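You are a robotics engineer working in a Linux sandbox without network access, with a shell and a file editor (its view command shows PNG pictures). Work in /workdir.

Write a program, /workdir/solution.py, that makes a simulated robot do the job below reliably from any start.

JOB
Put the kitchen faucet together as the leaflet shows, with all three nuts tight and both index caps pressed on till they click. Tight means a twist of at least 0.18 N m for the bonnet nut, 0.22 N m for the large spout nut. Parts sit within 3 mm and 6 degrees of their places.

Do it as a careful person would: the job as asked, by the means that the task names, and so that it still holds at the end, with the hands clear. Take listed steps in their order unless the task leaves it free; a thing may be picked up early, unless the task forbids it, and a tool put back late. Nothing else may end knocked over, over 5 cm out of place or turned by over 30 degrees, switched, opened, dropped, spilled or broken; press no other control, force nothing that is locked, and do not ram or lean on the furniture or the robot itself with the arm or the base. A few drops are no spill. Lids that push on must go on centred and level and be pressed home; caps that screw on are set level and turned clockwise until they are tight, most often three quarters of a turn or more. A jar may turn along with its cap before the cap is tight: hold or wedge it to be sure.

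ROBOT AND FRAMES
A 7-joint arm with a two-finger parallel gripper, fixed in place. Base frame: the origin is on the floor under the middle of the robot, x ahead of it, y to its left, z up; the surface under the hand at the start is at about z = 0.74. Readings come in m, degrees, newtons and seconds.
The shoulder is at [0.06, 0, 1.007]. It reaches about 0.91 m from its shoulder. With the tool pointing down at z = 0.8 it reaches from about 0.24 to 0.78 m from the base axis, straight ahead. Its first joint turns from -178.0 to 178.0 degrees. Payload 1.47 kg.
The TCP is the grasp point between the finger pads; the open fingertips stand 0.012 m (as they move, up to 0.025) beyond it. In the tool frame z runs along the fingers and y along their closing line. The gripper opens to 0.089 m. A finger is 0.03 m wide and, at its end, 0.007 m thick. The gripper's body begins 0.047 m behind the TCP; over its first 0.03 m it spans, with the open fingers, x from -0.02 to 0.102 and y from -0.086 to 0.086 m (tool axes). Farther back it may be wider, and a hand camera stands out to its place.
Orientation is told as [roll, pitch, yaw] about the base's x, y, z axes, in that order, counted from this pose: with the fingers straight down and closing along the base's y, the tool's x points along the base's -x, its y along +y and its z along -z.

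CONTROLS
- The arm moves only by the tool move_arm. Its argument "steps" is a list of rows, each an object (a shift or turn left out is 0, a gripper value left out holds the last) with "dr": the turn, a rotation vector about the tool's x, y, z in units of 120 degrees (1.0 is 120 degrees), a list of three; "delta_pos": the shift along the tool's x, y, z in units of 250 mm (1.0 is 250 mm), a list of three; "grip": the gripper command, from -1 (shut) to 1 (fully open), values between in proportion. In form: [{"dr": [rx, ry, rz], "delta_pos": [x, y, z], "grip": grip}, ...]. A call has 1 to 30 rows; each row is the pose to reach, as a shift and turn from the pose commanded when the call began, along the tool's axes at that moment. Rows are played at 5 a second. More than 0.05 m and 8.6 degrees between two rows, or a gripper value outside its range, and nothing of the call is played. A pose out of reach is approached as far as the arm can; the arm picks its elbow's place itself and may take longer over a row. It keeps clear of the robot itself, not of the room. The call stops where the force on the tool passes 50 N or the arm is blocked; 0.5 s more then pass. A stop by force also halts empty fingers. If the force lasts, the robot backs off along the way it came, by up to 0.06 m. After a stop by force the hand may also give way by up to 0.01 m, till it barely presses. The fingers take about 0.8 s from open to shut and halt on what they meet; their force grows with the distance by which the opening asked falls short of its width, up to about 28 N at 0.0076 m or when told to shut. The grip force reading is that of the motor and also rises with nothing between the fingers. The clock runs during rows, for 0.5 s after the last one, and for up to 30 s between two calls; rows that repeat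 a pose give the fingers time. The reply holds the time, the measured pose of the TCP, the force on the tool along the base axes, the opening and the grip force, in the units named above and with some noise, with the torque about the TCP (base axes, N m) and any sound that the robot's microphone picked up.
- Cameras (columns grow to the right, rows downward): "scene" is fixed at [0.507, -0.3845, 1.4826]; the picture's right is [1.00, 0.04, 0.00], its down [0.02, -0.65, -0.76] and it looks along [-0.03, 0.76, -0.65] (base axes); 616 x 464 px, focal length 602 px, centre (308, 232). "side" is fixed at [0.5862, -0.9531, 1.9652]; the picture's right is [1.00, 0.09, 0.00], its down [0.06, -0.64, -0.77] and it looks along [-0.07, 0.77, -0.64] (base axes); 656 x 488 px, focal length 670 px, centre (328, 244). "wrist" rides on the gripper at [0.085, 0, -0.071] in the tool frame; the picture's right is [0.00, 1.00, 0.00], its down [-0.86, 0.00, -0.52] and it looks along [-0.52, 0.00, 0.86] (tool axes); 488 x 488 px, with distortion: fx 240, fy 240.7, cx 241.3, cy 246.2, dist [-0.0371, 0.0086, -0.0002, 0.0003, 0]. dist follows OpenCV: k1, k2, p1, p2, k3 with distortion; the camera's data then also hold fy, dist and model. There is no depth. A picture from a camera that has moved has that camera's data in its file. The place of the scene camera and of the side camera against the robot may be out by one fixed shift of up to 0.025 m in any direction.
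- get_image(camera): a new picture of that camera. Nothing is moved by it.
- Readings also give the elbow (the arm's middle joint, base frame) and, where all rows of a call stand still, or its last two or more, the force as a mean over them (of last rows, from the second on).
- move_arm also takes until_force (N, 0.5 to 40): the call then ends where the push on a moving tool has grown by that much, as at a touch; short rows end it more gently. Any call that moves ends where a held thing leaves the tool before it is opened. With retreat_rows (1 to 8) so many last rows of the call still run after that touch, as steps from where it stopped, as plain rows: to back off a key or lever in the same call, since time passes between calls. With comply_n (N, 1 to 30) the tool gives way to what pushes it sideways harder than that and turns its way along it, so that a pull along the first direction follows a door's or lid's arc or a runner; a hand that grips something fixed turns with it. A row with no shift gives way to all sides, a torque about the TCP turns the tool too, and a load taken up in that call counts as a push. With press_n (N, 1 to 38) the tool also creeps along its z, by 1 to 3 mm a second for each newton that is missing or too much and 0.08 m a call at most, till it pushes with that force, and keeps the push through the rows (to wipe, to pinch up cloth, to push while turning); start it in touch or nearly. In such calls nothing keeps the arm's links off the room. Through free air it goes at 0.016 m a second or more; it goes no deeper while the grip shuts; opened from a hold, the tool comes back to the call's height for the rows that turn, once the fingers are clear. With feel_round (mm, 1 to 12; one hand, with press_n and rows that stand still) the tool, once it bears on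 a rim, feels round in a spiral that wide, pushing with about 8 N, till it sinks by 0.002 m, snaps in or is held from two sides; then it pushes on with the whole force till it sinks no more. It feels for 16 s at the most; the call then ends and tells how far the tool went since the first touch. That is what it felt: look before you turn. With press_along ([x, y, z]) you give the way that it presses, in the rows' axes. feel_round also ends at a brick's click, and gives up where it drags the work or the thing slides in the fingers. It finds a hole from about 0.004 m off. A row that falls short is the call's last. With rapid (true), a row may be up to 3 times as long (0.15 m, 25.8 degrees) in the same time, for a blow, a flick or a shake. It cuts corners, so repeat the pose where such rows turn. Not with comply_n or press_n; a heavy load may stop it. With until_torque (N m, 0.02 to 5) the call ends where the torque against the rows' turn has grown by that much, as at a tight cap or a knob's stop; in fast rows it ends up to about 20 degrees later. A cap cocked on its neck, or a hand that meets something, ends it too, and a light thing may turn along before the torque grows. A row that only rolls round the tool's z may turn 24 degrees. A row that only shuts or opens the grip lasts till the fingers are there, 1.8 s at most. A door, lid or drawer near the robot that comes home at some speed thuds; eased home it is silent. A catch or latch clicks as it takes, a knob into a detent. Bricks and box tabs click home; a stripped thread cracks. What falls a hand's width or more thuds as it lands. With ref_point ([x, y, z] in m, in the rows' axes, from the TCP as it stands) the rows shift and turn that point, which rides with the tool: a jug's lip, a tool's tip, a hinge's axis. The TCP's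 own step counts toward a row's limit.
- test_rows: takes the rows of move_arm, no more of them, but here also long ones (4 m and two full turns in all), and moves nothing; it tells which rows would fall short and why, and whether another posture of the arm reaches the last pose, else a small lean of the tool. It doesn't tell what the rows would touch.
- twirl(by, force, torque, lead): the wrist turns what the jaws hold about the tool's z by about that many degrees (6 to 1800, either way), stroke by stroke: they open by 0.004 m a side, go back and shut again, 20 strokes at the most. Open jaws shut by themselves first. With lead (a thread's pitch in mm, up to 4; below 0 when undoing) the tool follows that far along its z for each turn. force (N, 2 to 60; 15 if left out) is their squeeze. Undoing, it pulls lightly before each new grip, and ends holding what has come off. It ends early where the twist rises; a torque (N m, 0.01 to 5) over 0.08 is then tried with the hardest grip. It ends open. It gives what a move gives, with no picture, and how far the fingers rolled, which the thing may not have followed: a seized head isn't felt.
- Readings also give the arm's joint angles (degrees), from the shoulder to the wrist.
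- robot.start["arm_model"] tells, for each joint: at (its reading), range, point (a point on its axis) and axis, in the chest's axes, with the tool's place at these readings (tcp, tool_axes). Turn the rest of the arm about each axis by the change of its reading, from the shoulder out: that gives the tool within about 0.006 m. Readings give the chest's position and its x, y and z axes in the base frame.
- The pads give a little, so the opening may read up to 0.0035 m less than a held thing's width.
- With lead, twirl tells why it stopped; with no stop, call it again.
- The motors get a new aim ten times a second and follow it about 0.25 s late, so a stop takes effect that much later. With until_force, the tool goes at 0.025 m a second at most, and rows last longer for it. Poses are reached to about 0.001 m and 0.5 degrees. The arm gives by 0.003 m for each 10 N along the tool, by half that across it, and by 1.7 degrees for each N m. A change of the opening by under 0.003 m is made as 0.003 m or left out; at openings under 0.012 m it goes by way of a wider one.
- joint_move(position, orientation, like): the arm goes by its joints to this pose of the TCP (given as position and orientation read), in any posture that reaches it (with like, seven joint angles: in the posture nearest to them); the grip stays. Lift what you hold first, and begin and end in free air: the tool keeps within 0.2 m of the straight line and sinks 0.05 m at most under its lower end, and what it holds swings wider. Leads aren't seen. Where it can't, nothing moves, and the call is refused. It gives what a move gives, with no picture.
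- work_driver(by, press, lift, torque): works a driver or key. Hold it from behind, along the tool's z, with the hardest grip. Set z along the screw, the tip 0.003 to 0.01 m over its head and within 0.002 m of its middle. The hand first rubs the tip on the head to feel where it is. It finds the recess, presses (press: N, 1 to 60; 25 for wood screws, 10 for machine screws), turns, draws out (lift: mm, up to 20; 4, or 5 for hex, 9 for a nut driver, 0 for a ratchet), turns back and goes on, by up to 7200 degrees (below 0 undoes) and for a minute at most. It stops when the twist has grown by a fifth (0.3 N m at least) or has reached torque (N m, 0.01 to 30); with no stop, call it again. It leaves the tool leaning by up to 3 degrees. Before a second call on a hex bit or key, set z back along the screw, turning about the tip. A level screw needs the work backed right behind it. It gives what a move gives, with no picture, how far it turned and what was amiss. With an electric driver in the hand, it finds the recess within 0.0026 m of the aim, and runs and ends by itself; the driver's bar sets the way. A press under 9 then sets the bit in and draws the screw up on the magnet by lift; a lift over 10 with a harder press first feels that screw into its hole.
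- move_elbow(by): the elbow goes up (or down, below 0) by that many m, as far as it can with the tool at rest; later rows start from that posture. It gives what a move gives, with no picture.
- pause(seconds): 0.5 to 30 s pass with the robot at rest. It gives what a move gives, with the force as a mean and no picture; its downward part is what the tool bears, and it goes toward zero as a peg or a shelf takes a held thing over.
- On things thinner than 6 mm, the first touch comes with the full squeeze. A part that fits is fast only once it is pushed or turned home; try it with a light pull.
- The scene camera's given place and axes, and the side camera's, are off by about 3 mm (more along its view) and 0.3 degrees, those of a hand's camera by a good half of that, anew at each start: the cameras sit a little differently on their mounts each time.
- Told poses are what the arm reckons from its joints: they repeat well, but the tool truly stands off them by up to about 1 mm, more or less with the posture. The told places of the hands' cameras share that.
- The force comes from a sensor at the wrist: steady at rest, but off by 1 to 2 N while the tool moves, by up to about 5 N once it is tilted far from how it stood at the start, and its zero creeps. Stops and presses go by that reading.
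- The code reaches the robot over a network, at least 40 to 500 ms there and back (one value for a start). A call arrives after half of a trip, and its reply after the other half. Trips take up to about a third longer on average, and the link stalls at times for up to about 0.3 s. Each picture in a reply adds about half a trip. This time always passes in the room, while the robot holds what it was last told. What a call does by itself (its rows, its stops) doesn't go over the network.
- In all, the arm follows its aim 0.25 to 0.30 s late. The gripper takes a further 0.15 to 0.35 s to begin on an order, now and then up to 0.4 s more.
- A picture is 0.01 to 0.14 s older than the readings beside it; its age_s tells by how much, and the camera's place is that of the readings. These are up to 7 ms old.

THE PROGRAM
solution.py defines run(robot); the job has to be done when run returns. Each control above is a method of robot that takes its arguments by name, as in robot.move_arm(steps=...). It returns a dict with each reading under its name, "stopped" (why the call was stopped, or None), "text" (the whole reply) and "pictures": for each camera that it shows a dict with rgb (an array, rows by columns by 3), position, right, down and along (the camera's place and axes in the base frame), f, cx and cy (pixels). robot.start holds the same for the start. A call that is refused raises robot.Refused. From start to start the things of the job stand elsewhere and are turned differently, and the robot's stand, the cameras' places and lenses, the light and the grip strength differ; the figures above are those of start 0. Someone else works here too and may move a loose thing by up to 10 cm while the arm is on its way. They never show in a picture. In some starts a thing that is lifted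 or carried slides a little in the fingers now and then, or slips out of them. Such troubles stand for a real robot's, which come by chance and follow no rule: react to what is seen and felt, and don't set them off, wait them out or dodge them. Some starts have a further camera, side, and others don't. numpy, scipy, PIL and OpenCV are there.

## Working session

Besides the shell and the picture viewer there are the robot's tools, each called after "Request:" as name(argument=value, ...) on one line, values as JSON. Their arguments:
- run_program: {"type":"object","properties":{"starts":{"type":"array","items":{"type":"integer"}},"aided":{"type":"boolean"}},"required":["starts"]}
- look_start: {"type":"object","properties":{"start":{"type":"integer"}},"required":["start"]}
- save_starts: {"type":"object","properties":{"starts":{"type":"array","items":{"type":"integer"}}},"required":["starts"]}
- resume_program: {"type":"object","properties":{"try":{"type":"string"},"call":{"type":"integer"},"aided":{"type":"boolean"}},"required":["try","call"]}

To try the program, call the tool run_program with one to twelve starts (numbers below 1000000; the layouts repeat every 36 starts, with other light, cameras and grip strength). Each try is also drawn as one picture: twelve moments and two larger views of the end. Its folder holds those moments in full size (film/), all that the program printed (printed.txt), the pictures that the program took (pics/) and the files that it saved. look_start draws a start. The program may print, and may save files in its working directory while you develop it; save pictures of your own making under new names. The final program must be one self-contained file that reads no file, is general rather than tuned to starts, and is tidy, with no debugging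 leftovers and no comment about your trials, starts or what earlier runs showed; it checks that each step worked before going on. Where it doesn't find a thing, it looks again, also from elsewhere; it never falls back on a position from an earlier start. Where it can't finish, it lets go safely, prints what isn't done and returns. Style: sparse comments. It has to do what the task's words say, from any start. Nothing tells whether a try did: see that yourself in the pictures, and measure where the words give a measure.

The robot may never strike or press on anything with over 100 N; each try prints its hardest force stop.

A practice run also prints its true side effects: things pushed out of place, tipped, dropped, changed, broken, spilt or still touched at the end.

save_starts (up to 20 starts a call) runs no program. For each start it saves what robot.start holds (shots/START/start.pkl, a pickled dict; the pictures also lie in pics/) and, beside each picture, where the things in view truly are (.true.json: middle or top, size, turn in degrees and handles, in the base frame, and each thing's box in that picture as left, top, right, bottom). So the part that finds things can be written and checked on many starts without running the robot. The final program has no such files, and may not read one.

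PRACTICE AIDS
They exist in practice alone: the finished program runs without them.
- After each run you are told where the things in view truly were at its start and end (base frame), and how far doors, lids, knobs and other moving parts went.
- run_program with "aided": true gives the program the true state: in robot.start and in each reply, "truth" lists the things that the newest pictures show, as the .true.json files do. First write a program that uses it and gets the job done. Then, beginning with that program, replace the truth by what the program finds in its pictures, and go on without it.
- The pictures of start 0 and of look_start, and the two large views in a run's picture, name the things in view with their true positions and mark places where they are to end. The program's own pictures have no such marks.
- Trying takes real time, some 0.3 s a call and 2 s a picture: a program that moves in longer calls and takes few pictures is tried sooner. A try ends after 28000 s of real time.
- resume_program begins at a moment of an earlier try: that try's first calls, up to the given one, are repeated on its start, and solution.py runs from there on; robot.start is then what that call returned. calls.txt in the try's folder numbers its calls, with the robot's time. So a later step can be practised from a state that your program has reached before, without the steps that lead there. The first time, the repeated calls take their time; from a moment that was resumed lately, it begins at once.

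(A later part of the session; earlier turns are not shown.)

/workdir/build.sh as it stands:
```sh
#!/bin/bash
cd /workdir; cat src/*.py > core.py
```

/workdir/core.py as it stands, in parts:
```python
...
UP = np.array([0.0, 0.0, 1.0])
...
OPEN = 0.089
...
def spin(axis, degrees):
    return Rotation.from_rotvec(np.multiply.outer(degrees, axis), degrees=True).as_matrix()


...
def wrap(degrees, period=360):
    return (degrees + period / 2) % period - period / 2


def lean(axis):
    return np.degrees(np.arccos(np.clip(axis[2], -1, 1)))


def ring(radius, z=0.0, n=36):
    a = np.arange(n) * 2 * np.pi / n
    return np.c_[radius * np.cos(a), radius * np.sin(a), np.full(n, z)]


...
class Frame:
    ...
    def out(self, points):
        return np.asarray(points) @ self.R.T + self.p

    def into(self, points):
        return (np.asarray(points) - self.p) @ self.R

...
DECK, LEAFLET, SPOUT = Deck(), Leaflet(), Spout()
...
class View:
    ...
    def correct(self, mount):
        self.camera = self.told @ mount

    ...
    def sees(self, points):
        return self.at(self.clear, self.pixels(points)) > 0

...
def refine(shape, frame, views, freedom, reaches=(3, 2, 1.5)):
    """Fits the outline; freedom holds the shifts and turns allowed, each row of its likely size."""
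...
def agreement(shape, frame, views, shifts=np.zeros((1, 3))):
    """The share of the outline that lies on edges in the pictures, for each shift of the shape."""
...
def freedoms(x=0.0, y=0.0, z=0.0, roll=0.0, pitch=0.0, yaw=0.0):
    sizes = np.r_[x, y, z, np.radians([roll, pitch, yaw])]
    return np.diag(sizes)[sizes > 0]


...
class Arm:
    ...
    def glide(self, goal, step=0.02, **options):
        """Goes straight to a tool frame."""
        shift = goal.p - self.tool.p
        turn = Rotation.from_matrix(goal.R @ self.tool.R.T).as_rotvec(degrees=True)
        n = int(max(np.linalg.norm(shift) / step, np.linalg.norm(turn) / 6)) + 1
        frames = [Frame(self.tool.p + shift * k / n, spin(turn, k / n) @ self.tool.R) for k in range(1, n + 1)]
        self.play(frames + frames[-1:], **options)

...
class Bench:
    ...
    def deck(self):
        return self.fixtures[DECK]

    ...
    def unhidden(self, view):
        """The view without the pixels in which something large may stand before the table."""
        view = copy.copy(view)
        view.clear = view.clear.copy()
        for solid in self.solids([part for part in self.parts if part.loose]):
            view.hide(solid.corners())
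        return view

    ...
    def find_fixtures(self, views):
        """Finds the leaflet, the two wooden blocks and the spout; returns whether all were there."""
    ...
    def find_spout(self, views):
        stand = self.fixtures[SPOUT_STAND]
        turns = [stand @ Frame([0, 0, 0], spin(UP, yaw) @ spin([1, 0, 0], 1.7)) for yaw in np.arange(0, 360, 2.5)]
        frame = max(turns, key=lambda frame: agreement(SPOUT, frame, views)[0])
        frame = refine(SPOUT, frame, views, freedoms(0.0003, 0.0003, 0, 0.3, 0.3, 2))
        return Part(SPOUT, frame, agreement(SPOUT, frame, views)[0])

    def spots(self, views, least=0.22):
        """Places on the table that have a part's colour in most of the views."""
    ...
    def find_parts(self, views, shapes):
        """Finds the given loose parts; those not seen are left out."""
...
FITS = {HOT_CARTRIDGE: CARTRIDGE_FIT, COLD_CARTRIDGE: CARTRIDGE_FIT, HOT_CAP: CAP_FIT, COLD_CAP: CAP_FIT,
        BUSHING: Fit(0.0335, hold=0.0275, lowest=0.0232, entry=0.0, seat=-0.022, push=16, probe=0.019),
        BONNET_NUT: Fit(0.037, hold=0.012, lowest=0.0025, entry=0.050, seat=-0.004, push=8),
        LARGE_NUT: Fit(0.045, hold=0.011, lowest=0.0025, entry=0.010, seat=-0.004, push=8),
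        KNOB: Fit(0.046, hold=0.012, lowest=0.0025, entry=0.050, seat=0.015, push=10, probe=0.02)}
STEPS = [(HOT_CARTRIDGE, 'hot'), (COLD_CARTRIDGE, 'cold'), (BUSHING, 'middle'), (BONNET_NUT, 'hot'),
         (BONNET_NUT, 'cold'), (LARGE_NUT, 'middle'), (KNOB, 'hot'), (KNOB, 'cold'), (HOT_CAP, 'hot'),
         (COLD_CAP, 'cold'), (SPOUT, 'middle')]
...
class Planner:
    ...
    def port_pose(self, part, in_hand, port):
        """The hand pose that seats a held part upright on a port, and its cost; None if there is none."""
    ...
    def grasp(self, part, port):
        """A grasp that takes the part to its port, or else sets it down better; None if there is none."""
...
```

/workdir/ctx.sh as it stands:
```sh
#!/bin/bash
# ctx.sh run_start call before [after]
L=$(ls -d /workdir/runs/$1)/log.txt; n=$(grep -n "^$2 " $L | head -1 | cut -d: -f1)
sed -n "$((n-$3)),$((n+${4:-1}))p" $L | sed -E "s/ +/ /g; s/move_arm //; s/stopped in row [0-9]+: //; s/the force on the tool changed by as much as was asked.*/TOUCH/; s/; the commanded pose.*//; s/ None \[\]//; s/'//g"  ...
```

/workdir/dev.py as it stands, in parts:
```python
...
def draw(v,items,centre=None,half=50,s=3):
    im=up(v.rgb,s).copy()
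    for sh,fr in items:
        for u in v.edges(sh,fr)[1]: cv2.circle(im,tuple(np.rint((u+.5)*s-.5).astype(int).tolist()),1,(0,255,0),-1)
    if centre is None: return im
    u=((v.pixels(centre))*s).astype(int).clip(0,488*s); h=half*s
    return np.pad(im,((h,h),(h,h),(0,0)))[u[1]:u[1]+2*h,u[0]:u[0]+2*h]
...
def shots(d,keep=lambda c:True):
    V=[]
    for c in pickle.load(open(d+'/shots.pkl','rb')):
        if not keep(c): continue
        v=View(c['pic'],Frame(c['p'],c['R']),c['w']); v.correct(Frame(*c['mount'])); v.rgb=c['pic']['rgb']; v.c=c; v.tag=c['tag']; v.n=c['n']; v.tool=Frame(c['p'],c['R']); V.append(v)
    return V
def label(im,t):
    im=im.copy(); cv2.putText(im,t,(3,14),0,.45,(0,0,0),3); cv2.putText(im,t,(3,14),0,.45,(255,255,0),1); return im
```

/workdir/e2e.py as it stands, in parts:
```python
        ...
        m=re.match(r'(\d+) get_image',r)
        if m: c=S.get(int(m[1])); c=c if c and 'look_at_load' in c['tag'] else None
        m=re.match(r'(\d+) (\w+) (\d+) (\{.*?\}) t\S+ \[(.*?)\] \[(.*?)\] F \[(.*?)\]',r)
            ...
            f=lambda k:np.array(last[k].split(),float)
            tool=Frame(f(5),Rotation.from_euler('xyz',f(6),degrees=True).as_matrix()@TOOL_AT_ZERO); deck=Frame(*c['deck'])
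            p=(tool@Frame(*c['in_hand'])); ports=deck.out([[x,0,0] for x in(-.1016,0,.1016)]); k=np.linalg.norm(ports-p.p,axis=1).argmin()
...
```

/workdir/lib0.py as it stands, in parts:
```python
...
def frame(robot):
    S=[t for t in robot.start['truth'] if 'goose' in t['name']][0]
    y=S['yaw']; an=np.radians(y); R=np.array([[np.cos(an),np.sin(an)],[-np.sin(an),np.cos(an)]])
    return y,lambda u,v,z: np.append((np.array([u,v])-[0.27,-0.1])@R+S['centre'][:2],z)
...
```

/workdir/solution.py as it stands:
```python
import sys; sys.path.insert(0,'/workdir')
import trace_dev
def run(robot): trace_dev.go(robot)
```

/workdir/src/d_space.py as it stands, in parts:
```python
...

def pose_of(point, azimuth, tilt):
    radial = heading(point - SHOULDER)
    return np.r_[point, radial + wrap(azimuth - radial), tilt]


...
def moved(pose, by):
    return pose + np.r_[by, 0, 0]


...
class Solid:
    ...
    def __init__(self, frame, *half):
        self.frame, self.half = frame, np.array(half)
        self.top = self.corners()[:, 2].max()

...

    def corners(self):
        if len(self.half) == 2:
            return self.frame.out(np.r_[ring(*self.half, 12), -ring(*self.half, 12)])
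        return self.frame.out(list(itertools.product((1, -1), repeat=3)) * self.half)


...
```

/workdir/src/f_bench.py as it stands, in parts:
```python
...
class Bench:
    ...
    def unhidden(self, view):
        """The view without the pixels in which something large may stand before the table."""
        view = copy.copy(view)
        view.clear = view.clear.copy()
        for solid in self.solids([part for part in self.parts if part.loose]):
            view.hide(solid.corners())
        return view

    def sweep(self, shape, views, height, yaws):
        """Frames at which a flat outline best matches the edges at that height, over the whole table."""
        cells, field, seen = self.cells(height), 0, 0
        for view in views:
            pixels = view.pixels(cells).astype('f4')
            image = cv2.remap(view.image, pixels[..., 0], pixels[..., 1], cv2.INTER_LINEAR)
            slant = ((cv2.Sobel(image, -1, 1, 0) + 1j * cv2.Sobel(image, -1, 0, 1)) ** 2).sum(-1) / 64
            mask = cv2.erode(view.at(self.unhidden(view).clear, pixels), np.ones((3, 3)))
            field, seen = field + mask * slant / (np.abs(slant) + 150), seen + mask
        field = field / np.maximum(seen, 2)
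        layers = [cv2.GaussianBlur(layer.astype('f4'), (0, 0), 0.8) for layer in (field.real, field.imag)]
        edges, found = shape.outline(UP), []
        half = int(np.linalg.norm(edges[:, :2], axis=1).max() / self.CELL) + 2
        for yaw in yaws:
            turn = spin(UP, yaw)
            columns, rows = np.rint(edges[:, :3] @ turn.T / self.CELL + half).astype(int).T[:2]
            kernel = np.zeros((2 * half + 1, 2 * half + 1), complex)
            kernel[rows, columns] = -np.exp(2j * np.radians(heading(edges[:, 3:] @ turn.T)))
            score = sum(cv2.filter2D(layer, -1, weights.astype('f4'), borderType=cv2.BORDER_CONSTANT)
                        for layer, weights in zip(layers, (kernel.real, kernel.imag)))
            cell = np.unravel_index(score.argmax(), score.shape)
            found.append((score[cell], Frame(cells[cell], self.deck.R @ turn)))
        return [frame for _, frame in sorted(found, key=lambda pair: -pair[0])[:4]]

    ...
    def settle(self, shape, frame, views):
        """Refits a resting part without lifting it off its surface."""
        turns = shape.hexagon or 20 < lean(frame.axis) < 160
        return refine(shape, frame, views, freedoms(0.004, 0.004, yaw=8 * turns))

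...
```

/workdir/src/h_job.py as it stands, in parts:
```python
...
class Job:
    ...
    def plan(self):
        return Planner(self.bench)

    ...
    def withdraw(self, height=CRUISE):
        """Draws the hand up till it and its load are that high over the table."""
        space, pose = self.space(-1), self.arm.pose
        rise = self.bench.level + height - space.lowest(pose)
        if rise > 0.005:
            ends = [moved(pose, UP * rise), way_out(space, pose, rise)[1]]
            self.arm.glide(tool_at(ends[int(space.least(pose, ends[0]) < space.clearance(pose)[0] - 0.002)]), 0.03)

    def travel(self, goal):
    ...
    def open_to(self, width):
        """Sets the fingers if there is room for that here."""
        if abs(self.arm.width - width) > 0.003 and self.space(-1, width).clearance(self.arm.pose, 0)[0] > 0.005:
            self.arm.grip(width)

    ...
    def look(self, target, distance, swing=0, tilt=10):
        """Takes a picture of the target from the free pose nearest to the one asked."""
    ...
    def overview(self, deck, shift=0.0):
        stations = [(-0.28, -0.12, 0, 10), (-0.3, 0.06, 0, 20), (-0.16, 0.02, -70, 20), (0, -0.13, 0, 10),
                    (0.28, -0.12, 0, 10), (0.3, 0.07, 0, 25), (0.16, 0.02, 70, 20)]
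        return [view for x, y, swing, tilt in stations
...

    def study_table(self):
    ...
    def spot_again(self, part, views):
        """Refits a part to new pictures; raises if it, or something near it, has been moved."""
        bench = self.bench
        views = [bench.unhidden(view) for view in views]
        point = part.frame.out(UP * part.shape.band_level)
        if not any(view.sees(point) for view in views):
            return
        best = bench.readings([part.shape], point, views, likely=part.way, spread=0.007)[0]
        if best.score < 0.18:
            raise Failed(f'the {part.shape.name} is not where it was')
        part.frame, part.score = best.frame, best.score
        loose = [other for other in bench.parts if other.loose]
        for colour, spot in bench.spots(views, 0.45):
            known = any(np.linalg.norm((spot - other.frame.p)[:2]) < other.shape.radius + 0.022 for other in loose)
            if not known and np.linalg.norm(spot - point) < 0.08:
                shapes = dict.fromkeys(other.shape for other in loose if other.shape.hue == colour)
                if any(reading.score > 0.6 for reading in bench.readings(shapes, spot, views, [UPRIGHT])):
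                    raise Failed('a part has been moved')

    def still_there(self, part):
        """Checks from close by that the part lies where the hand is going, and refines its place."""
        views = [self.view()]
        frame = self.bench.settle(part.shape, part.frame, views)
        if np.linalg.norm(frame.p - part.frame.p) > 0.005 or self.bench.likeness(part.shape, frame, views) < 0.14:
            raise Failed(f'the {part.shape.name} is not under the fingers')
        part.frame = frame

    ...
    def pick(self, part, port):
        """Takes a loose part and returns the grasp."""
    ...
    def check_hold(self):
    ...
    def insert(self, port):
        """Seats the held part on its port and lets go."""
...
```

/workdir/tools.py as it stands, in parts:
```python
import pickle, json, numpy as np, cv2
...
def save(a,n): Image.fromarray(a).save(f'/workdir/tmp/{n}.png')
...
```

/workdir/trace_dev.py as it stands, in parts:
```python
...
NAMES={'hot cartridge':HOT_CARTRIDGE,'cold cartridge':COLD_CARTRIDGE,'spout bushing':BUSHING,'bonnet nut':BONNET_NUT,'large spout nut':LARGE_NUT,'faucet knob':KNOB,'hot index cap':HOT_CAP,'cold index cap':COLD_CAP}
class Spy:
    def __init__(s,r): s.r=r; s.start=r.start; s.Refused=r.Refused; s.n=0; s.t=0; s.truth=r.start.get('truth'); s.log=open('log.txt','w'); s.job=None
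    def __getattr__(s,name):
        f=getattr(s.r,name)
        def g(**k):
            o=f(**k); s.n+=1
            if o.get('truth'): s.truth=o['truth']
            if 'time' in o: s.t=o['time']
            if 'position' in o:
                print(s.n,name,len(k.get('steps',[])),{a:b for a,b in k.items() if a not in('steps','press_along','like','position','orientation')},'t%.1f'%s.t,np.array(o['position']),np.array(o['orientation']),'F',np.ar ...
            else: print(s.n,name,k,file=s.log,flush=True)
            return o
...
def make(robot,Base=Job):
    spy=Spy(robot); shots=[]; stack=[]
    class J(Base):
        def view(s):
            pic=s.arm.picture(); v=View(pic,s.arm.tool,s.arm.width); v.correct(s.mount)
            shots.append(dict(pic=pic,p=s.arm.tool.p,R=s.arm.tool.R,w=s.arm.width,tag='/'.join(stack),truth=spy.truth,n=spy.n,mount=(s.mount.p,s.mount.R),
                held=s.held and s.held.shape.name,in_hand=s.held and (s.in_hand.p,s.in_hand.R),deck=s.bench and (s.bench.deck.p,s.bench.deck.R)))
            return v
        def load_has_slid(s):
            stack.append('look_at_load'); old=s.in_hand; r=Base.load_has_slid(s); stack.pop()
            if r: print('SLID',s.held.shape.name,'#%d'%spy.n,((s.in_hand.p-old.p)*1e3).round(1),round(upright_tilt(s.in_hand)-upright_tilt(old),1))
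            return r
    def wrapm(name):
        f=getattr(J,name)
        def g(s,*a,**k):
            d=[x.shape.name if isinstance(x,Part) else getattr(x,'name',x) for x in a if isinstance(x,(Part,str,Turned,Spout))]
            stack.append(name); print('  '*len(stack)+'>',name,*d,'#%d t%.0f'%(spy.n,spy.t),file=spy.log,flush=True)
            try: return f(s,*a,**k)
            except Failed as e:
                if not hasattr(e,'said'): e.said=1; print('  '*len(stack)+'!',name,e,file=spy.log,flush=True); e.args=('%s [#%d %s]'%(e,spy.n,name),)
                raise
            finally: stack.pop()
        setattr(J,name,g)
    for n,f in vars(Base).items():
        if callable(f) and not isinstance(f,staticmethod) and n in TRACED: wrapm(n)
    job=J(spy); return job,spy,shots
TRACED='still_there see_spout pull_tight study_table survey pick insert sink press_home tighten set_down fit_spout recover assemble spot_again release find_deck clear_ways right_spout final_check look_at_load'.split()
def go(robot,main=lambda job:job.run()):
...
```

```bash
cd /workdir && python3 - <<'E'
s=open('e2e.py').read()
s=s.replace("c=c if c and 'look_at_load' in c['tag'] else None","c=c if c and 'look_at_load' in c['tag'] else None; off=c and c['p']-np.array(last[5].split(),float)")
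s=s.replace("tool=Frame(f(5),","tool=Frame(f(5)+off,")
open('e2e.py','w').write(s)
E
python3 e2e.py runs/020* | cut -c1-200; grep -n "pick bonnet" runs/020_start25/log.txt; ./ctx.sh 020_start25 113 14 1; grep -n "see_spout\|release\|sink\|!" runs/020_start20/log.txt | tail -32 | tr '\n' ' ' | sed -E 's/ +/ /g'
```

```text
start17 car -0.4,0.3 | car 0.0,0.2 | bus -0.6,-0.5 | nut -0.2,0.1 | nut 0.2,-0.1 | kno 0.2,0.3 | kno -0.8,-0.1
start19 car -0.6,-0.6 | car -1.1,-0.1 | bus 0.1,-0.1 | nut -0.4,-0.3 | nut -0.3,-0.3 | nut -0.2,-0.2 | kno 0.2,0.1 | kno 0.3,-0.1 | cap 1.2,-0.8 | cap 0.1,0.5 | spo -0.5,-0.6
start20 car -1.0,-0.3 | car -1.8,0.3 | bus 0.3,-0.3 | nut 0.1,0.2 | nut -0.3,0.4 | nut 0.1,0.2 | kno -0.3,0.1 | kno 1.4,0.5 | cap -0.1,-0.0 | cap 0.4,0.5 | spo -1.7,0.1
start21 car -0.9,-0.6 | car -0.9,-0.4 | bus -0.5,-0.4 | nut -0.2,-0.1 | nut 0.7,-0.1 | nut -0.5,-0.1 | kno -0.4,-0.1 | kno 1.2,-0.6 | cap 0.5,0.2 | cap -0.0,-1.0 | spo -0.2,-0.8
start22 
start23 car -0.7,-0.9 | car -1.0,-0.6 | bus -0.1,-0.3 | nut -0.0,-0.5 | nut 0.3,-0.3 | kno -0.2,-0.3 | cap -0.6,-0.2
start24 car -0.8,-0.2 | car 0.7,-0.6 | bus -0.2,-0.2 | nut 0.2,-0.5 | nut 0.3,-0.2 | kno -0.1,-0.2 | kno 0.9,-0.0 | cap 0.5,0.1 | cap 0.6,0.0 | spo -0.8,1.0
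start25 car 0.8,0.3 | car -1.0,-0.2 | bus -0.4,0.6 | nut 1.0,0.6 | nut 0.1,0.6 | nut 0.2,0.4 | kno 1.7,0.3 | kno 0.5,0.2 | cap 1.0,0.6 | cap -0.4,-0.2 | spo -0.1,0.2
start26 car -1.4,0.7 | car 0.1,-0.2 | bus -0.2,0.8 | nut 0.4,0.7 | nut 0.0,0.4 | kno 0.2,0.5 | kno 1.0,0.4 | cap 0.2,0.4 | cap -0.1,0.6 | spo -1.6,1.4
start27 car -0.4,0.2 | car -1.0,0.7 | bus -0.7,0.1 | nut 0.3,0.6 | nut 0.4,0.5 | kno -0.3,-0.2
start28 car -0.8,0.7 | car -1.0,0.1 | bus -0.3,-0.5 | nut 0.2,-0.1 | kno 0.9,-0.4 | kno 0.7,-0.1 | cap 0.9,0.5 | cap 0.7,0.0 | spo -0.8,-0.8
start77 car -1.0,0.5 | car -0.7,0.6 | bus -0.0,0.3 | nut -1.1,0.5 | nut -0.4,0.4 | nut 0.2,0.4 | kno 0.4,-0.2 | kno 2.0,0.7 | cap -0.3,0.5
cartridge 22 [-0.67 -0.01] [0.61 0.48]
bushing 11 [-0.24 -0.05] [0.29 0.42]
bonnet nut 15 [-0.02  0.16] [0.48 0.42]
large nut 11 [0.13 0.09] [0.24 0.3 ]
knob 20 [0.48 0.03] [0.73 0.32]
cap 16 [0.29 0.12] [0.5  0.46]
spout 7 [-0.81  0.07] [0.6  0.81]
137:    > pick bonnet nut hot #105 t192
169:    > pick bonnet nut hot #130 t233
323:    > pick bonnet nut cold #274 t478
103 2 {until_force: 3} t187.3 [0.5413 0.2582 0.8525] [ 0.4 -0.1 -149.6] F [ 0.1 -0.3 0.9] T [0.03 0.04 0.02] w 0.0188 TOUCH
104 14 {press_n: 16, comply_n: 2} t190.8 [0.5415 0.2583 0.8523] [ 0. 0. -149.6] F [-1.1 -1.2 17.4] T [-0.07 0.09 0.03] w 0.0188
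105 3 {} t192.1 [0.5376 0.2559 0.8769] [ 0.1 -0.4 -150.1] F [0. 0.3 0.5] T [-0.02 -0.01 0. ] w 0.0188
 > assemble bonnet nut hot #105 t192
 > pick bonnet nut hot #105 t192
106 1 {} t194.1 [0.5377 0.256 0.8768] [ 0.1 -0.5 -150. ] F [0.1 0.6 0.5] T [-0.07 0.01 0. ] w 0.0541
107 15 {} t198.0 [0.4979 0.3219 0.9257] [ 0. -29.2 -78.4] F [-0.7 -1.1 0.9] T [0.22 0.01 0.08] w 0.0541
108 7 {} t200.1 [0.4684 0.5128 0.8701] [ -0.3 -41.2 -44.1] F [ 0.6 -2.1 -1. ] T [0.17 0.08 0.15] w 0.0541
109 2 {} t201.4 [0.4784 0.5577 0.8509] [ 0.1 -42. -32.4] F [ 1.8 -1.6 -0.7] T [0.11 0.2 0.09] w 0.0541
110 get_image {camera: wrist}
 > spot_again bonnet nut #110 t201
111 2 {} t203.2 [0.4787 0.5561 0.8505] [ 0.1 -42. -31.9] F [ 1.6 -1.7 -0.6] T [0.14 0.21 0.11] w 0.0541
112 4 {until_force: 6} t206.0 [0.5066 0.5395 0.8149] [ 0. -42. -32.4] F [ 1.2 -1.6 -0.9] T [0.11 0.14 0.11] w 0.0541
 > still_there bonnet nut #112 t206
113 get_image {camera: wrist}
 ! still_there the bonnet nut is not under the fingers
692: > sink #608 t1001 696: > release #611 t1010 727: > sink #634 t1056 731: > release #637 t1064 762: > sink #660 t1097 765: > release #662 t1100 779: > see_spout spout #672 t1118 797: > sink #689 t1149 802: > release #693 t1174 806: > see_spout spout #696 t1180 821: > release #710 t1206 825: > see_spout spout #713 t1212 840: > release #727 t1236 844: > see_spout spout #730 t1242 858: > release #743 t1266 862: ! fit_spout the spout does not sit straight 884: > see_spout spout #763 t1296 898: > release #776 t1320 902: > see_spout spout #779 t1325 916: > release #792 t1349 920: > see_spout spout #795 t1354 926: ! see_spout the spout is not where it was 950: > see_spout spout #819 t1389 964: > release #832 t1414 968: > see_spout spout #835 t1419 982: > release #848 t1443 986: > see_spout spout #851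 t1448 1000: > release #864 t1472 1004: > see_spout spout #867 t1478 1018: > release #880 t1503 1022: ! fit_spout the spout does not sit straight 1046: > see_spout spout #902 t1539 
```

```bash
cd /workdir && cat > t30.py <<'E'
from dev import *
d='runs/020_start25'
V=shots(d,lambda c:c['n']<30 or c['n']==110); deck=Frame(*V[-1].c['deck']); W=[v for v in V if v.n<19]; A=[v for v in V if v.n<30]
for v in V: v.correct(Frame(*V[-1].c['mount']))
B=Bench(deck,W); B.find_fixtures(W); B.parts=[B.find_spout(W)]
for p in B.find_parts(A,[s for s,_ in STEPS[:-1]]): print(p.shape.name,p.frame.p,p.way,round(p.score,2),deck.into(p.frame.p)[:2])
print({k.__class__.__name__:deck.into(f.p) for k,f in B.fixtures.items()})
U=[B.unhidden(v) for v in A]; print([(c,p[:2]) for c,p in B.spots(U)])
ims=[label(v.rgb,str(v.n)) for v in [V[-1]]+W[1:3]]
d='runs/020_start20'
V=shots(d,lambda c:'see_spout' in c['tag']); deck=Frame(*V[-1].c['deck'])
for a,b in list(zip(V[::2],V[1::2]))[1:]:
    seat=Frame(deck.p+UP*.013,deck.R); f0=seat@Frame([0,0,0],spin([1,0,0],2.5)); views=[a,b]
    fits=[refine(SPOUT,f0@Frame([0,0,0],spin(UP,yaw)),views,freedoms(0.0005,0.0005,0.002,1,1,5),(6,4,3,2)) for yaw in (0,-5,5,-10,10,-20,20)]
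    f=max(fits,key=lambda f:agreement(SPOUT,f,views)[0]); t=[t for t in b.c['truth'] if 'goose' in t['name']][0]
    print(a.n,seat.into(f.p)*1e3,round(wrap(f.yaw-seat.yaw),1),round(lean(f.axis),1),agreement(SPOUT,f,views).round(2),t['centre'],t['yaw'],t['tilt'])
    if a.n<720: ims+=[draw(v,[(SPOUT,f)],s=1) for v in views]
save(tile(ims[:6],3),'a')
E
python3 t30.py
```

```text
cold cap [0.5749 0.1016 0.7475] 0 0.75 [ 0.1338 -0.0873]
bushing [0.531  0.139  0.7565] 0 0.74 [ 0.0764 -0.0919]
knob [ 0.6022 -0.041   0.7525] 0 0.69 [ 0.254  -0.1687]
cold cartridge [0.3246 0.4984 0.7775] 0 0.68 [-0.3238  0.0161]
large nut [0.4684 0.1696 0.7515] 0 0.67 [ 0.0105 -0.1146]
hot cap [0.4994 0.0898 0.7475] 0 0.65 [ 0.0889 -0.1491]
knob [0.3131 0.2642 0.7525] 0 0.64 [-0.1662 -0.1575]
hot cartridge [0.3422 0.3591 0.7775] 0 0.53 [-0.2128 -0.0699]
bonnet nut [0.6584 0.0705 0.7525] 0 0.46 [ 0.2149 -0.0502]
bonnet nut [0.399  0.2451 0.7525] 0 0.42 [-0.092  -0.1103]
{'Deck': array([0., 0., 0.]), 'Leaflet': array([ 0.0296,  0.0825, -0.078 ]), 'Block': array([ 0.2797,  0.0151, -0.04  ])}
[('red', array([0.4995, 0.0918])), ('red', array([0.3441, 0.3606])), ('blue', array([0.5755, 0.1006])), ('blue', array([0.3265, 0.495 ])), ('metal', array([ 0.6038, -0.0408])), ('metal', array([0.314 , 0.2634])), ('metal', array([0.6586, 0.0705])), ('metal', array([0.3988, 0.2457])), ('metal', array([0.5331, 0.1395])), ('metal', array([0.5015, 0.4684])), ('metal', array([0.9309, 0.2649])), ('metal', array([0.7507, 0.4453])), ('metal', array([0.4713, 0.1767])), ('blue', array([0.5702, 0.1165])), ('metal', array([0.7189, 0.4276])), ('metal', array([0.5386, 0.4984])), ('metal', array([0.1796, 0.1963])), ('metal', array([0.3089, 0.6753])), ('metal', array([0.1673, 0.2864])), ('metal', array([0.7541, 0.1412])), ('metal',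 array([0.4945, 0.7017])), ('metal', array([0.5316, 0.6646])), ('metal', array([0.1762, 0.5215])), ('metal', array([0.3229, 0.502 ])), ('metal', array([0.3248, 0.6629])), ('metal', array([0.4503, 0.7459])), ('metal', array([0.6093, 0.5868])), ('metal', array([0.5457, 0.5196]))]
699 [ 0.3447  0.2178 -1.2725] 4.1 3.4 [0.46] [0.608, 0.321, 0.904] -41.0 3
716 [ 0.3372  0.201  -3.0871] 2.2 2.4 [0.44] [0.605, 0.322, 0.904] -44.0 3
733 [ 0.3698  0.1406 -3.1483] 1.1 3.4 [0.4] [0.604, 0.323, 0.904] -46.0 3
765 [ 0.2358  0.0871 -3.2218] 0.6 2.9 [0.48] [0.605, 0.322, 0.904] -45.0 3
782 [ 0.2098  0.1287 -3.304 ] 2.1 2.7 [0.41] [0.605, 0.322, 0.904] -45.0 3
798 [ 0.2199  0.218  -2.6082] 1.9 2.8 [0.38] [0.605, 0.323, 0.904] -45.0 3
821 [ 0.7289  0.1352 -2.7467] 1.3 2.9 [0.42] [0.605, 0.323, 0.904] -45.0 3
838 [ 0.115   0.135  -3.2298] 1.7 2.8 [0.44] [0.606, 0.322, 0.904] -45.0 3
854 [ 0.3417  0.0676 -3.6848] 1.8 2.7 [0.41] [0.605, 0.322, 0.904] -45.0 3
870 [ 0.2342  0.0363 -3.5035] 1.7 3.2 [0.4] [0.605, 0.323, 0.904] -45.0 3
904 [ 0.2668  0.1554 -2.4971] 1.6 2.8 [0.43] [0.604, 0.323, 0.904] -46.0 3
```

View /workdir/tmp/a.png

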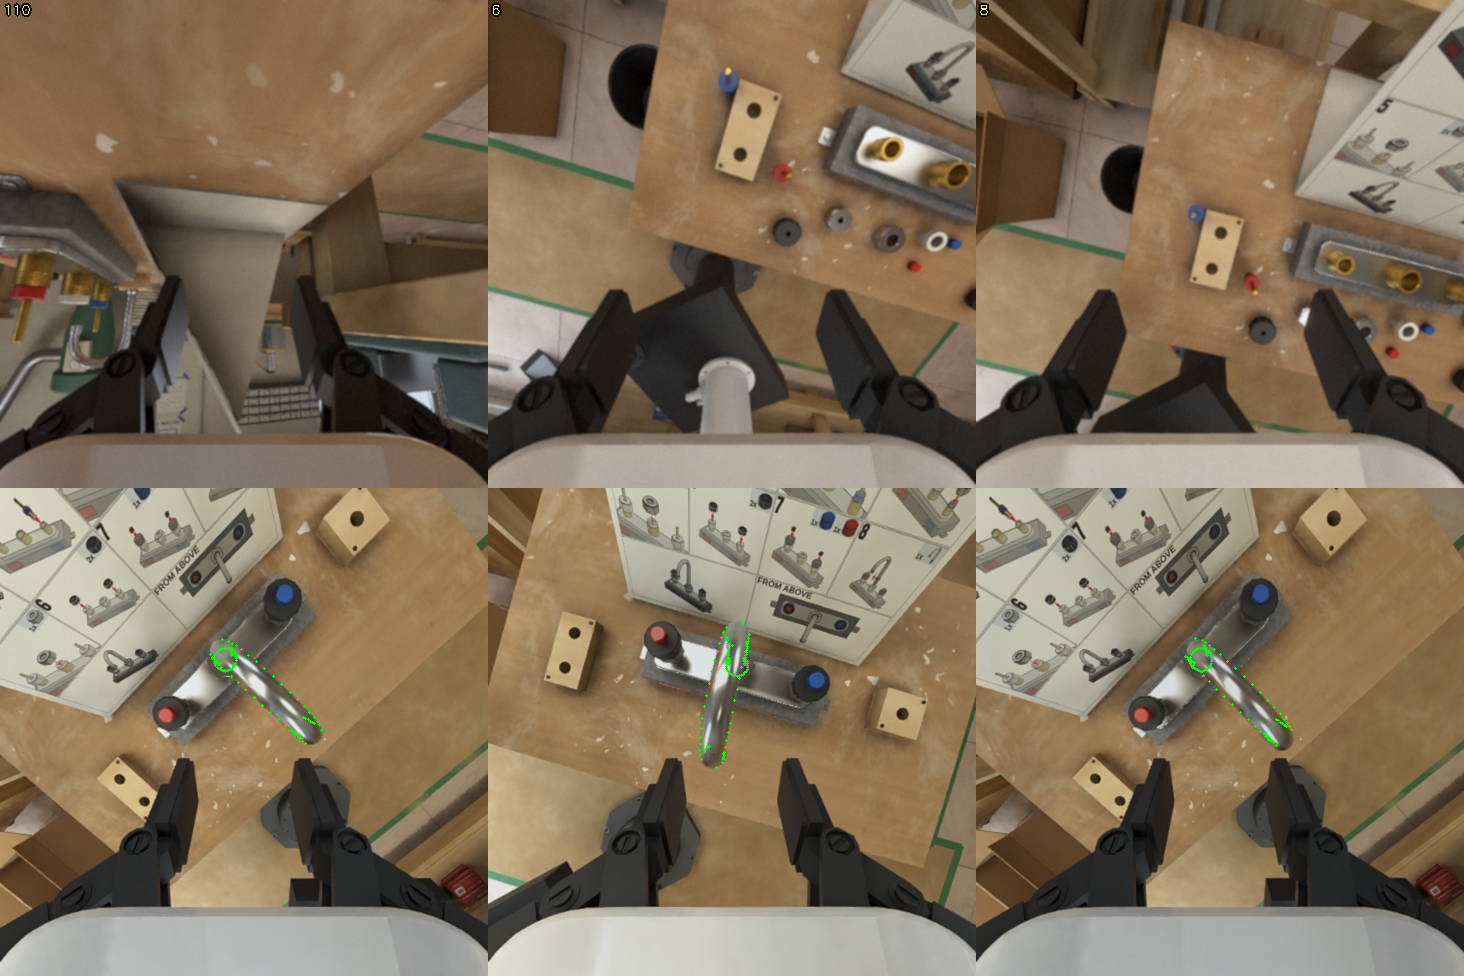

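```bash
cd /workdir && ./ctx.sh 020_start27 606 5 3; ./ctx.sh 020_start27 727 26 2; grep -n "get_image" runs/020_start27/log.txt | awk -F'[: ]' '$2>600 && $2<730{printf "%s ",$2}'; echo; cat > t31.py <<'E'
from dev import *
ims=[]
def crops(d,lo,hi,name):
    V=shots('runs/'+d,lambda c:lo<c['n']<hi and ('pick' in c['tag'] or 'load' in c['tag']))
    for v in V:
        T=[t for t in v.c['truth'] if t['name']==name]
        if not T: continue
        t=min(T,key=lambda t:np.linalg.norm((v.tool.p-t['centre'])[:2])); print(d,v.n,t['centre'],t['yaw'],t['tilt'],Frame(*v.c['deck']).into(t['centre']).round(3))
        ims.append(label(draw(v,[],np.array(t['centre']),80,2),'%s %d'%(d[-2:],v.n)))
crops('020_start23',636,712,'cold index cap'); crops('020_start27',606,730,'faucet knob')
save(tile(ims[:16],4),'a')
E
python3 t31.py
```

```text
602 1 {} t1085.3 [0.2912 0.6736 0.7669] [ -0.3 -0.3 -104.8] F [-0.5 0.5 -0.4] T [-0.06 -0.04 -0.01] w 0.0467
603 5 {} t1087.3 [0.2906 0.6744 0.8464] [ 0.2 0. -105.3] F [-0.4 0.6 -1.2] T [-0.07 -0.04 -0.01] w 0.0467
 > insert hot #603 t1087
604 14 {} t1090.8 [0.4735 0.5257 0.91 ] [ -0.2 0. -124.2] F [-0.2 0.6 -0.5] T [-0.06 0. -0.01] w 0.0076 the held thing left the tool
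605 pause 0 {seconds: 0.5} t1092.0 [0.4738 0.5255 0.9099] [ 0. 0. -124.2] F [-0.2 0.4 -0.6] T [-0.04 -0.01 -0.01] w 0.0
606 pause 0 {seconds: 0.5} t1093.2 [0.4738 0.5256 0.9099] [ -0.1 0. -124.2] F [-0.1 0.4 -0.6] T [-0.04 0.01 -0.02] w 0.0
 ! insert the knob slipped out of the fingers
 > recover #606 t1093
607 pause 0 {seconds: 0.5} t1094.5 [0.4738 0.5255 0.9099] [ 0. 0. -124.2] F [-0.2 0.4 -0.4] T [-0.05 -0.01 -0.01] w 0.0
706 13 {} t1324.0 [0.7049 0.2913 0.9207] [ -0.1 12.1 -171.9] F [ 0.5 -0.2 -0.7] T [0.04 0.07 0.01] w 0.0697
707 4 {} t1325.7 [0.7226 0.2967 0.8485] [ 0. 10.2 167. ] F [ 0.2 0.4 -1.2] T [-0.04 0.03 -0.01] w 0.0697
708 get_image {camera: wrist}
 > spot_again knob #708 t1326
709 1 {} t1331.5 [0.7225 0.297 0.8486] [ 0. 10.2 167.1] F [ 0.2 0.5 -1. ] T [-0.05 0.04 -0.02] w 0.0729
710 6 {} t1333.7 [0.6979 0.3089 0.9081] [ 0.1 11.4 -157.1] F [ 0.7 0.6 -1.3] T [-0.04 0.1 -0.01] w 0.0729
711 4 {} t1335.5 [0.6949 0.3066 0.9096] [ -0.1 9.3 -136.8] F [ 0.4 0.6 -0.9] T [-0.05 0.07 0. ] w 0.0729
712 11 {} t1338.8 [0.6959 0.2938 0.8948] [ -0.3 -5.8 -81.7] F [ 0.5 0.2 -1.6] T [-0.02 0.11 0. ] w 0.0729
713 14 {} t1342.4 [0.7232 0.2888 0.8553] [ -0.2 -34. -13. ] F [ 0.7 0.6 -0.6] T [-0.05 0.06 -0.06] w 0.0729
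714 get_image {camera: wrist}
 > spot_again knob #714 t1342
715 1 {} t1348.1 [0.7236 0.2888 0.8548] [ -0.1 -33.9 -13. ] F [ 0.5 0.1 -0.7] T [ 0. 0.03 -0.02] w 0.0888
716 2 {} t1349.4 [0.7184 0.2808 0.8536] [ 0.1 -34.4 -17. ] F [ 0.7 0.2 -0.6] T [-0.02 0.06 -0.04] w 0.0888
717 4 {until_force: 6} t1352.8 [0.7168 0.2818 0.7942] [ 0. -34. -16.9] F [ 0.5 0.2 -0.6] T [-0.01 0.03 -0.04] w 0.0888
 > still_there knob #717 t1353
718 get_image {camera: wrist}
719 3 {until_force: 5} t1355.0 [0.7182 0.2816 0.7739] [ -0.1 -33.9 -17.4] F [ 0.5 0. -0.6] T [ 0. 0.04 -0.02] w 0.0888
720 2 {} t1356.2 [0.718 0.2816 0.774 ] [ 0. -33.9 -16.9] F [ 0.6 0.1 -0.7] T [-0.01 0.05 -0.04] w 0.0888
 > still_there knob #720 t1356
721 get_image {camera: wrist}
722 1 {} t1358.8 [0.7181 0.2817 0.7741] [ 0. -33.9 -16.9] F [ 0.4 0.1 -0.4] T [-0.02 0.03 -0.03] w 0.0464
723 5 {} t1360.6 [0.7176 0.2806 0.8534] [ 0. -33.9 -16.9] F [ 0.6 0.2 -0.8] T [ 0. 0.05 -0.04] w 0.0464
 > set_down #723 t1361
724 18 {} t1365.4 [0.6271 0.3003 0.8611] [ 0. -0.3 -103.4] F [ 0.5 0.5 -1.3] T [-0.06 0.09 -0.01] w 0.0464
725 28 {} t1370.0 [0.5158 0.3336 0.8553] [ 0.1 31.6 -179.6] F [ 0.4 0.5 -0.7] T [-0.05 0.02 -0.04] w 0.0 the held thing left the tool
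726 pause 0 {seconds: 0.5} t1371.3 [0.5156 0.3337 0.8553] [ 0.1 31.6 -179.5] F [ 0.6 0.5 -0.6] T [-0.04 0.06 -0.04] w 0.0 None [heard: thud]
727 pause 0 {seconds: 0.5} t1372.5 [0.5156 0.3338 0.8553] [ 0.1 31.6 -179.5] F [ 0.5 0.6 -0.6] T [-0.06 0.04 -0.06] w 0.0
 ! set_down the knob slipped out of the fingers
 > recover #727 t1372
601 611 613 615 617 619 621 623 627 630 633 636 647 650 653 659 676 681 685 688 692 694 696 698 700 702 704 708 714 718 721 
020_start23 655 [0.532, 0.317, 0.747] 28.0 180 [ 0.001 -0.114 -0.071]
020_start23 658 [0.532, 0.317, 0.747] 28.0 180 [ 0.001 -0.114 -0.071]
020_start23 661 [0.532, 0.317, 0.747] 28.0 180 [ 0.001 -0.114 -0.071]
020_start23 666 [0.684, 0.328, 0.891] 32.0 180 [0.101 0.001 0.073]
020_start23 701 [0.425, 0.361, 0.747] 48.0 180 [-0.106 -0.159 -0.071]
020_start23 704 [0.425, 0.361, 0.747] 48.0 180 [-0.106 -0.159 -0.071]
020_start23 707 [0.425, 0.361, 0.747] 48.0 180 [-0.106 -0.159 -0.071]
020_start27 627 [0.442, 0.555, 0.755] -145.0 171 [-0.179 -0.01  -0.064]
020_start27 630 [0.442, 0.555, 0.755] -145.0 171 [-0.179 -0.01  -0.064]
020_start27 633 [0.442, 0.555, 0.755] -145.0 171 [-0.179 -0.01  -0.064]
020_start27 636 [0.442, 0.555, 0.755] -145.0 171 [-0.179 -0.01  -0.064]
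020_start27 647 [0.452, 0.348, 0.762] -109.0 90 [-0.025 -0.149 -0.057]
020_start27 650 [0.452, 0.348, 0.762] -109.0 90 [-0.025 -0.149 -0.057]
020_start27 653 [0.452, 0.348, 0.762] -109.0 90 [-0.025 -0.149 -0.057]
020_start27 659 [0.505, 0.507, 0.895] 95.0 1 [-0.1    0.001  0.076]
020_start27 676 [0.731, 0.295, 0.752] -110.0 0 [ 0.209  0.011 -0.067]
020_start27 681 [0.731, 0.295, 0.752] -110.0 0 [ 0.209  0.011 -0.067]
020_start27 685 [0.731, 0.295, 0.752] -110.0 0 [ 0.209  0.011 -0.067]
020_start27 688 [0.731, 0.295, 0.752] -110.0 0 [ 0.209  0.011 -0.067]
020_start27 708 [0.731, 0.295, 0.752] -110.0 0 [ 0.209  0.011 -0.067]
020_start27 714 [0.731, 0.295, 0.752] -110.0 0 [ 0.209  0.011 -0.067]
020_start27 718 [0.731, 0.295, 0.752] -110.0 0 [ 0.209  0.011 -0.067]
020_start27 721 [0.731, 0.295, 0.752] -110.0 0 [ 0.209  0.011 -0.067]
```

View /workdir/tmp/a.png

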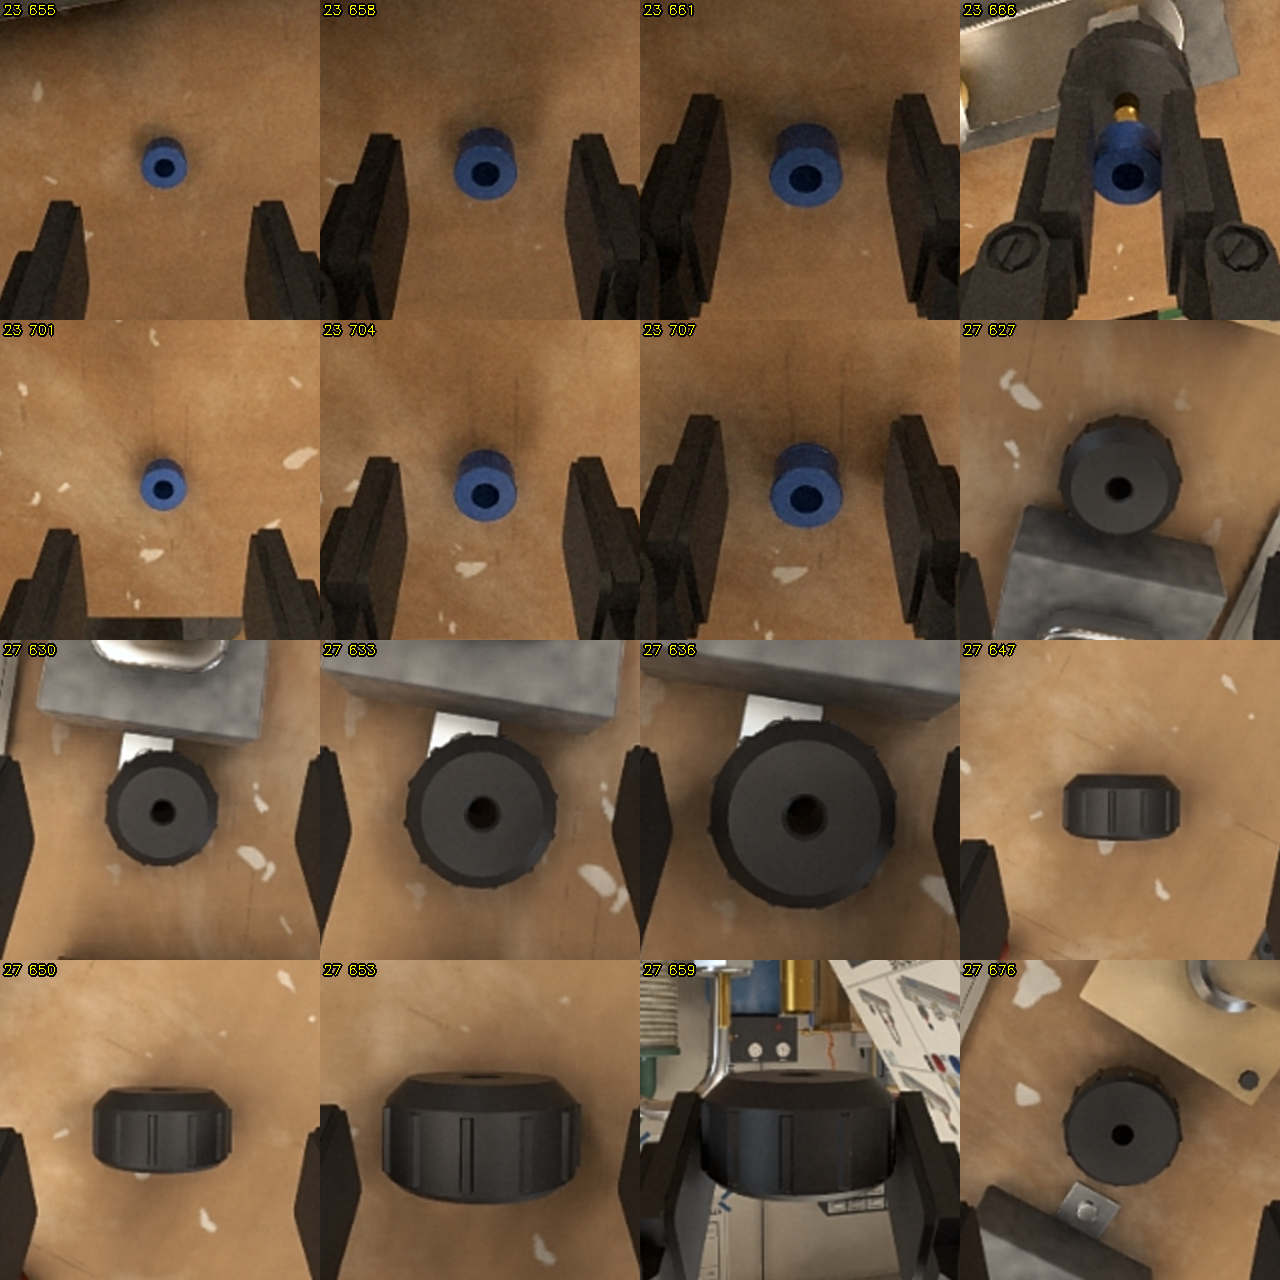

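```bash
cd /workdir && python3 - <<'E'
def sub(p,old,new):
    s=open(p).read(); assert s.count(old)==1,(p,old,s.count(old)); open(p,'w').write(s.replace(old,new))
T='trace_dev.py'
sub(T,"s.job=None\n","s.job=None; s.drop=None; s.w=.089\n")
sub(T,'''            o=f(**k); s.n+=1
''','''            if name=='move_arm' and s.drop is not None and s.job.held and 'press_n' not in k and 'grip' not in k['steps'][0]:
                rows=k['steps']
                if s.drop<len(rows):
                    rows=[dict(r) for r in rows+rows[-1:]*8]; i=s.drop; s.drop=None
                    rows[i]['grip']=min(2*(s.w+.008)/.089-1,1); rows[i+3]['grip']=-1; k['steps']=rows[:min(i+7,30)] if i+3<30 else rows[i-5:i+7]
                    print('DROP',s.job.held.shape.name,'#%d'%s.n,file=s.log,flush=True)
                    o=f(**k); s.n+=1; o=s.r.pause(seconds=.5); o['stopped']='the held thing left the tool'; f2=lambda **k:o
                else: s.drop-=len(rows); f2=f
            else: f2=f
            o=f2(**k); s.n+=1; s.w=o.get('width',s.w)
''')
sub(T,"job=J(spy); return","job=J(spy); spy.job=job; return")
s=open(T).read()+'''
def drops(job):
    """drop every part somewhere on its way, then photograph the result"""
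    spy=job.robot; rng=np.random.default_rng(int(abs(spy.start['pictures']['scene']['position'][0])*1e6)); job.study_table(); B=job.bench
    for shape,port in STEPS[:-1]:
        L=[p for p in B.parts if p.shape is shape and p.loose and p.frame]
        if not L: continue
        part=L[0]
        try:
            g=job.plan.grasp(part,port)
            if not g or g.gap<.005: B.parts.remove(part); continue
            n=np.linalg.norm((part.frame.p-B.port(port))[:2])/.02
            spy.drop=int(rng.uniform(1,8+n)); job.pick(part,port); f=FITS[shape]
            seat=job.plan.port_pose(part,job.in_hand,port)[0]; job.travel(moved(seat,UP*(f.entry-f.seat+.015)))
            spy.drop=0; job.arm.glide(job.arm.tool); job.check_hold()
        except Failed as e:
            if 'slipped' not in str(e): print('skip',e)
            else: print('dropped',shape.name,'at',(B.deck.into(job.arm.tool.p)*1e3).round())
        spy.drop=None; B.parts.remove(part); job.withdraw(.14)
    job.open_to(OPEN); spy.mark='drops'
    job.overview(B.deck)
    for x,sw,t in((-.08,0,10),(.08,0,10),(-.06,-80,20),(.06,80,20),(0,0,45)): job.look(B.deck.out([x,0,-.03]),.24,sw,t)
    T=[t for t in spy.truth if t['name'] in NAMES]
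    for t in T:
        print(t['name'],(B.deck.into(t['centre'])*1e3+[0,0,78]).round(),t['tilt'])
        if t['centre'][2]>.7 and (t['tilt']>45 or rng.uniform()<.5) and 'cart' not in t['name']: job.look(np.array(t['centre']),.17,rng.uniform(-60,60),10)
'''
open(T,'w').write(s)
open('solution.py','w').write('''import sys; sys.path.insert(0,'/workdir')
import trace_dev
def run(robot): trace_dev.go(robot,trace_dev.drops)
''')
F,H='src/f_bench.py','src/h_job.py'
sub('src/d_space.py','''    def corners(self):
        if len(self.half) == 2:
            return self.frame.out(np.r_[ring(*self.half, 12), -ring(*self.half, 12)])
        return self.frame.out(list(itertools.product((1, -1), repeat=3)) * self.half)
''','''    def rims(self):
        if len(self.half) == 2:
            return self.frame.out(np.r_[ring(*self.half, 12), -ring(*self.half, 12)])
        return self.frame.out(CUBE_EDGES * self.half)
''')
sub('src/d_space.py',"self.corners()[:, 2]","self.rims()[:, 2]")
sub('src/d_space.py',"def pose_of(",'''CUBE_EDGES = np.array([np.roll(point, k) for k in range(3) for point in itertools.product((1, -1), (1, -1), np.linspace(-1, 1, 25))])


def pose_of(''')
sub(F,"solid.corners()","solid.rims()")
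sub(F,'''    def sweep(self''','''    def shows(self, part, views):
        """Whether enough of a part is in sight to judge it."""
        return any(view.sees(part.frame.out(part.shape.rims[:, :3])).mean() > 0.45 for view in views)

    def sweep(self''')
sub(H,'''        views = [self.view()]
        frame = self.bench.settle(''','''        views = [self.bench.unhidden(self.view())]
        if not self.bench.shows(part, views):
            return
        frame = self.bench.settle(''')
sub(H,"if not any(view.sees(point) for view in views):","if not bench.shows(part, views):")
E
./build.sh; python3 -c "import trace_dev"
```

```text
(no output)
```

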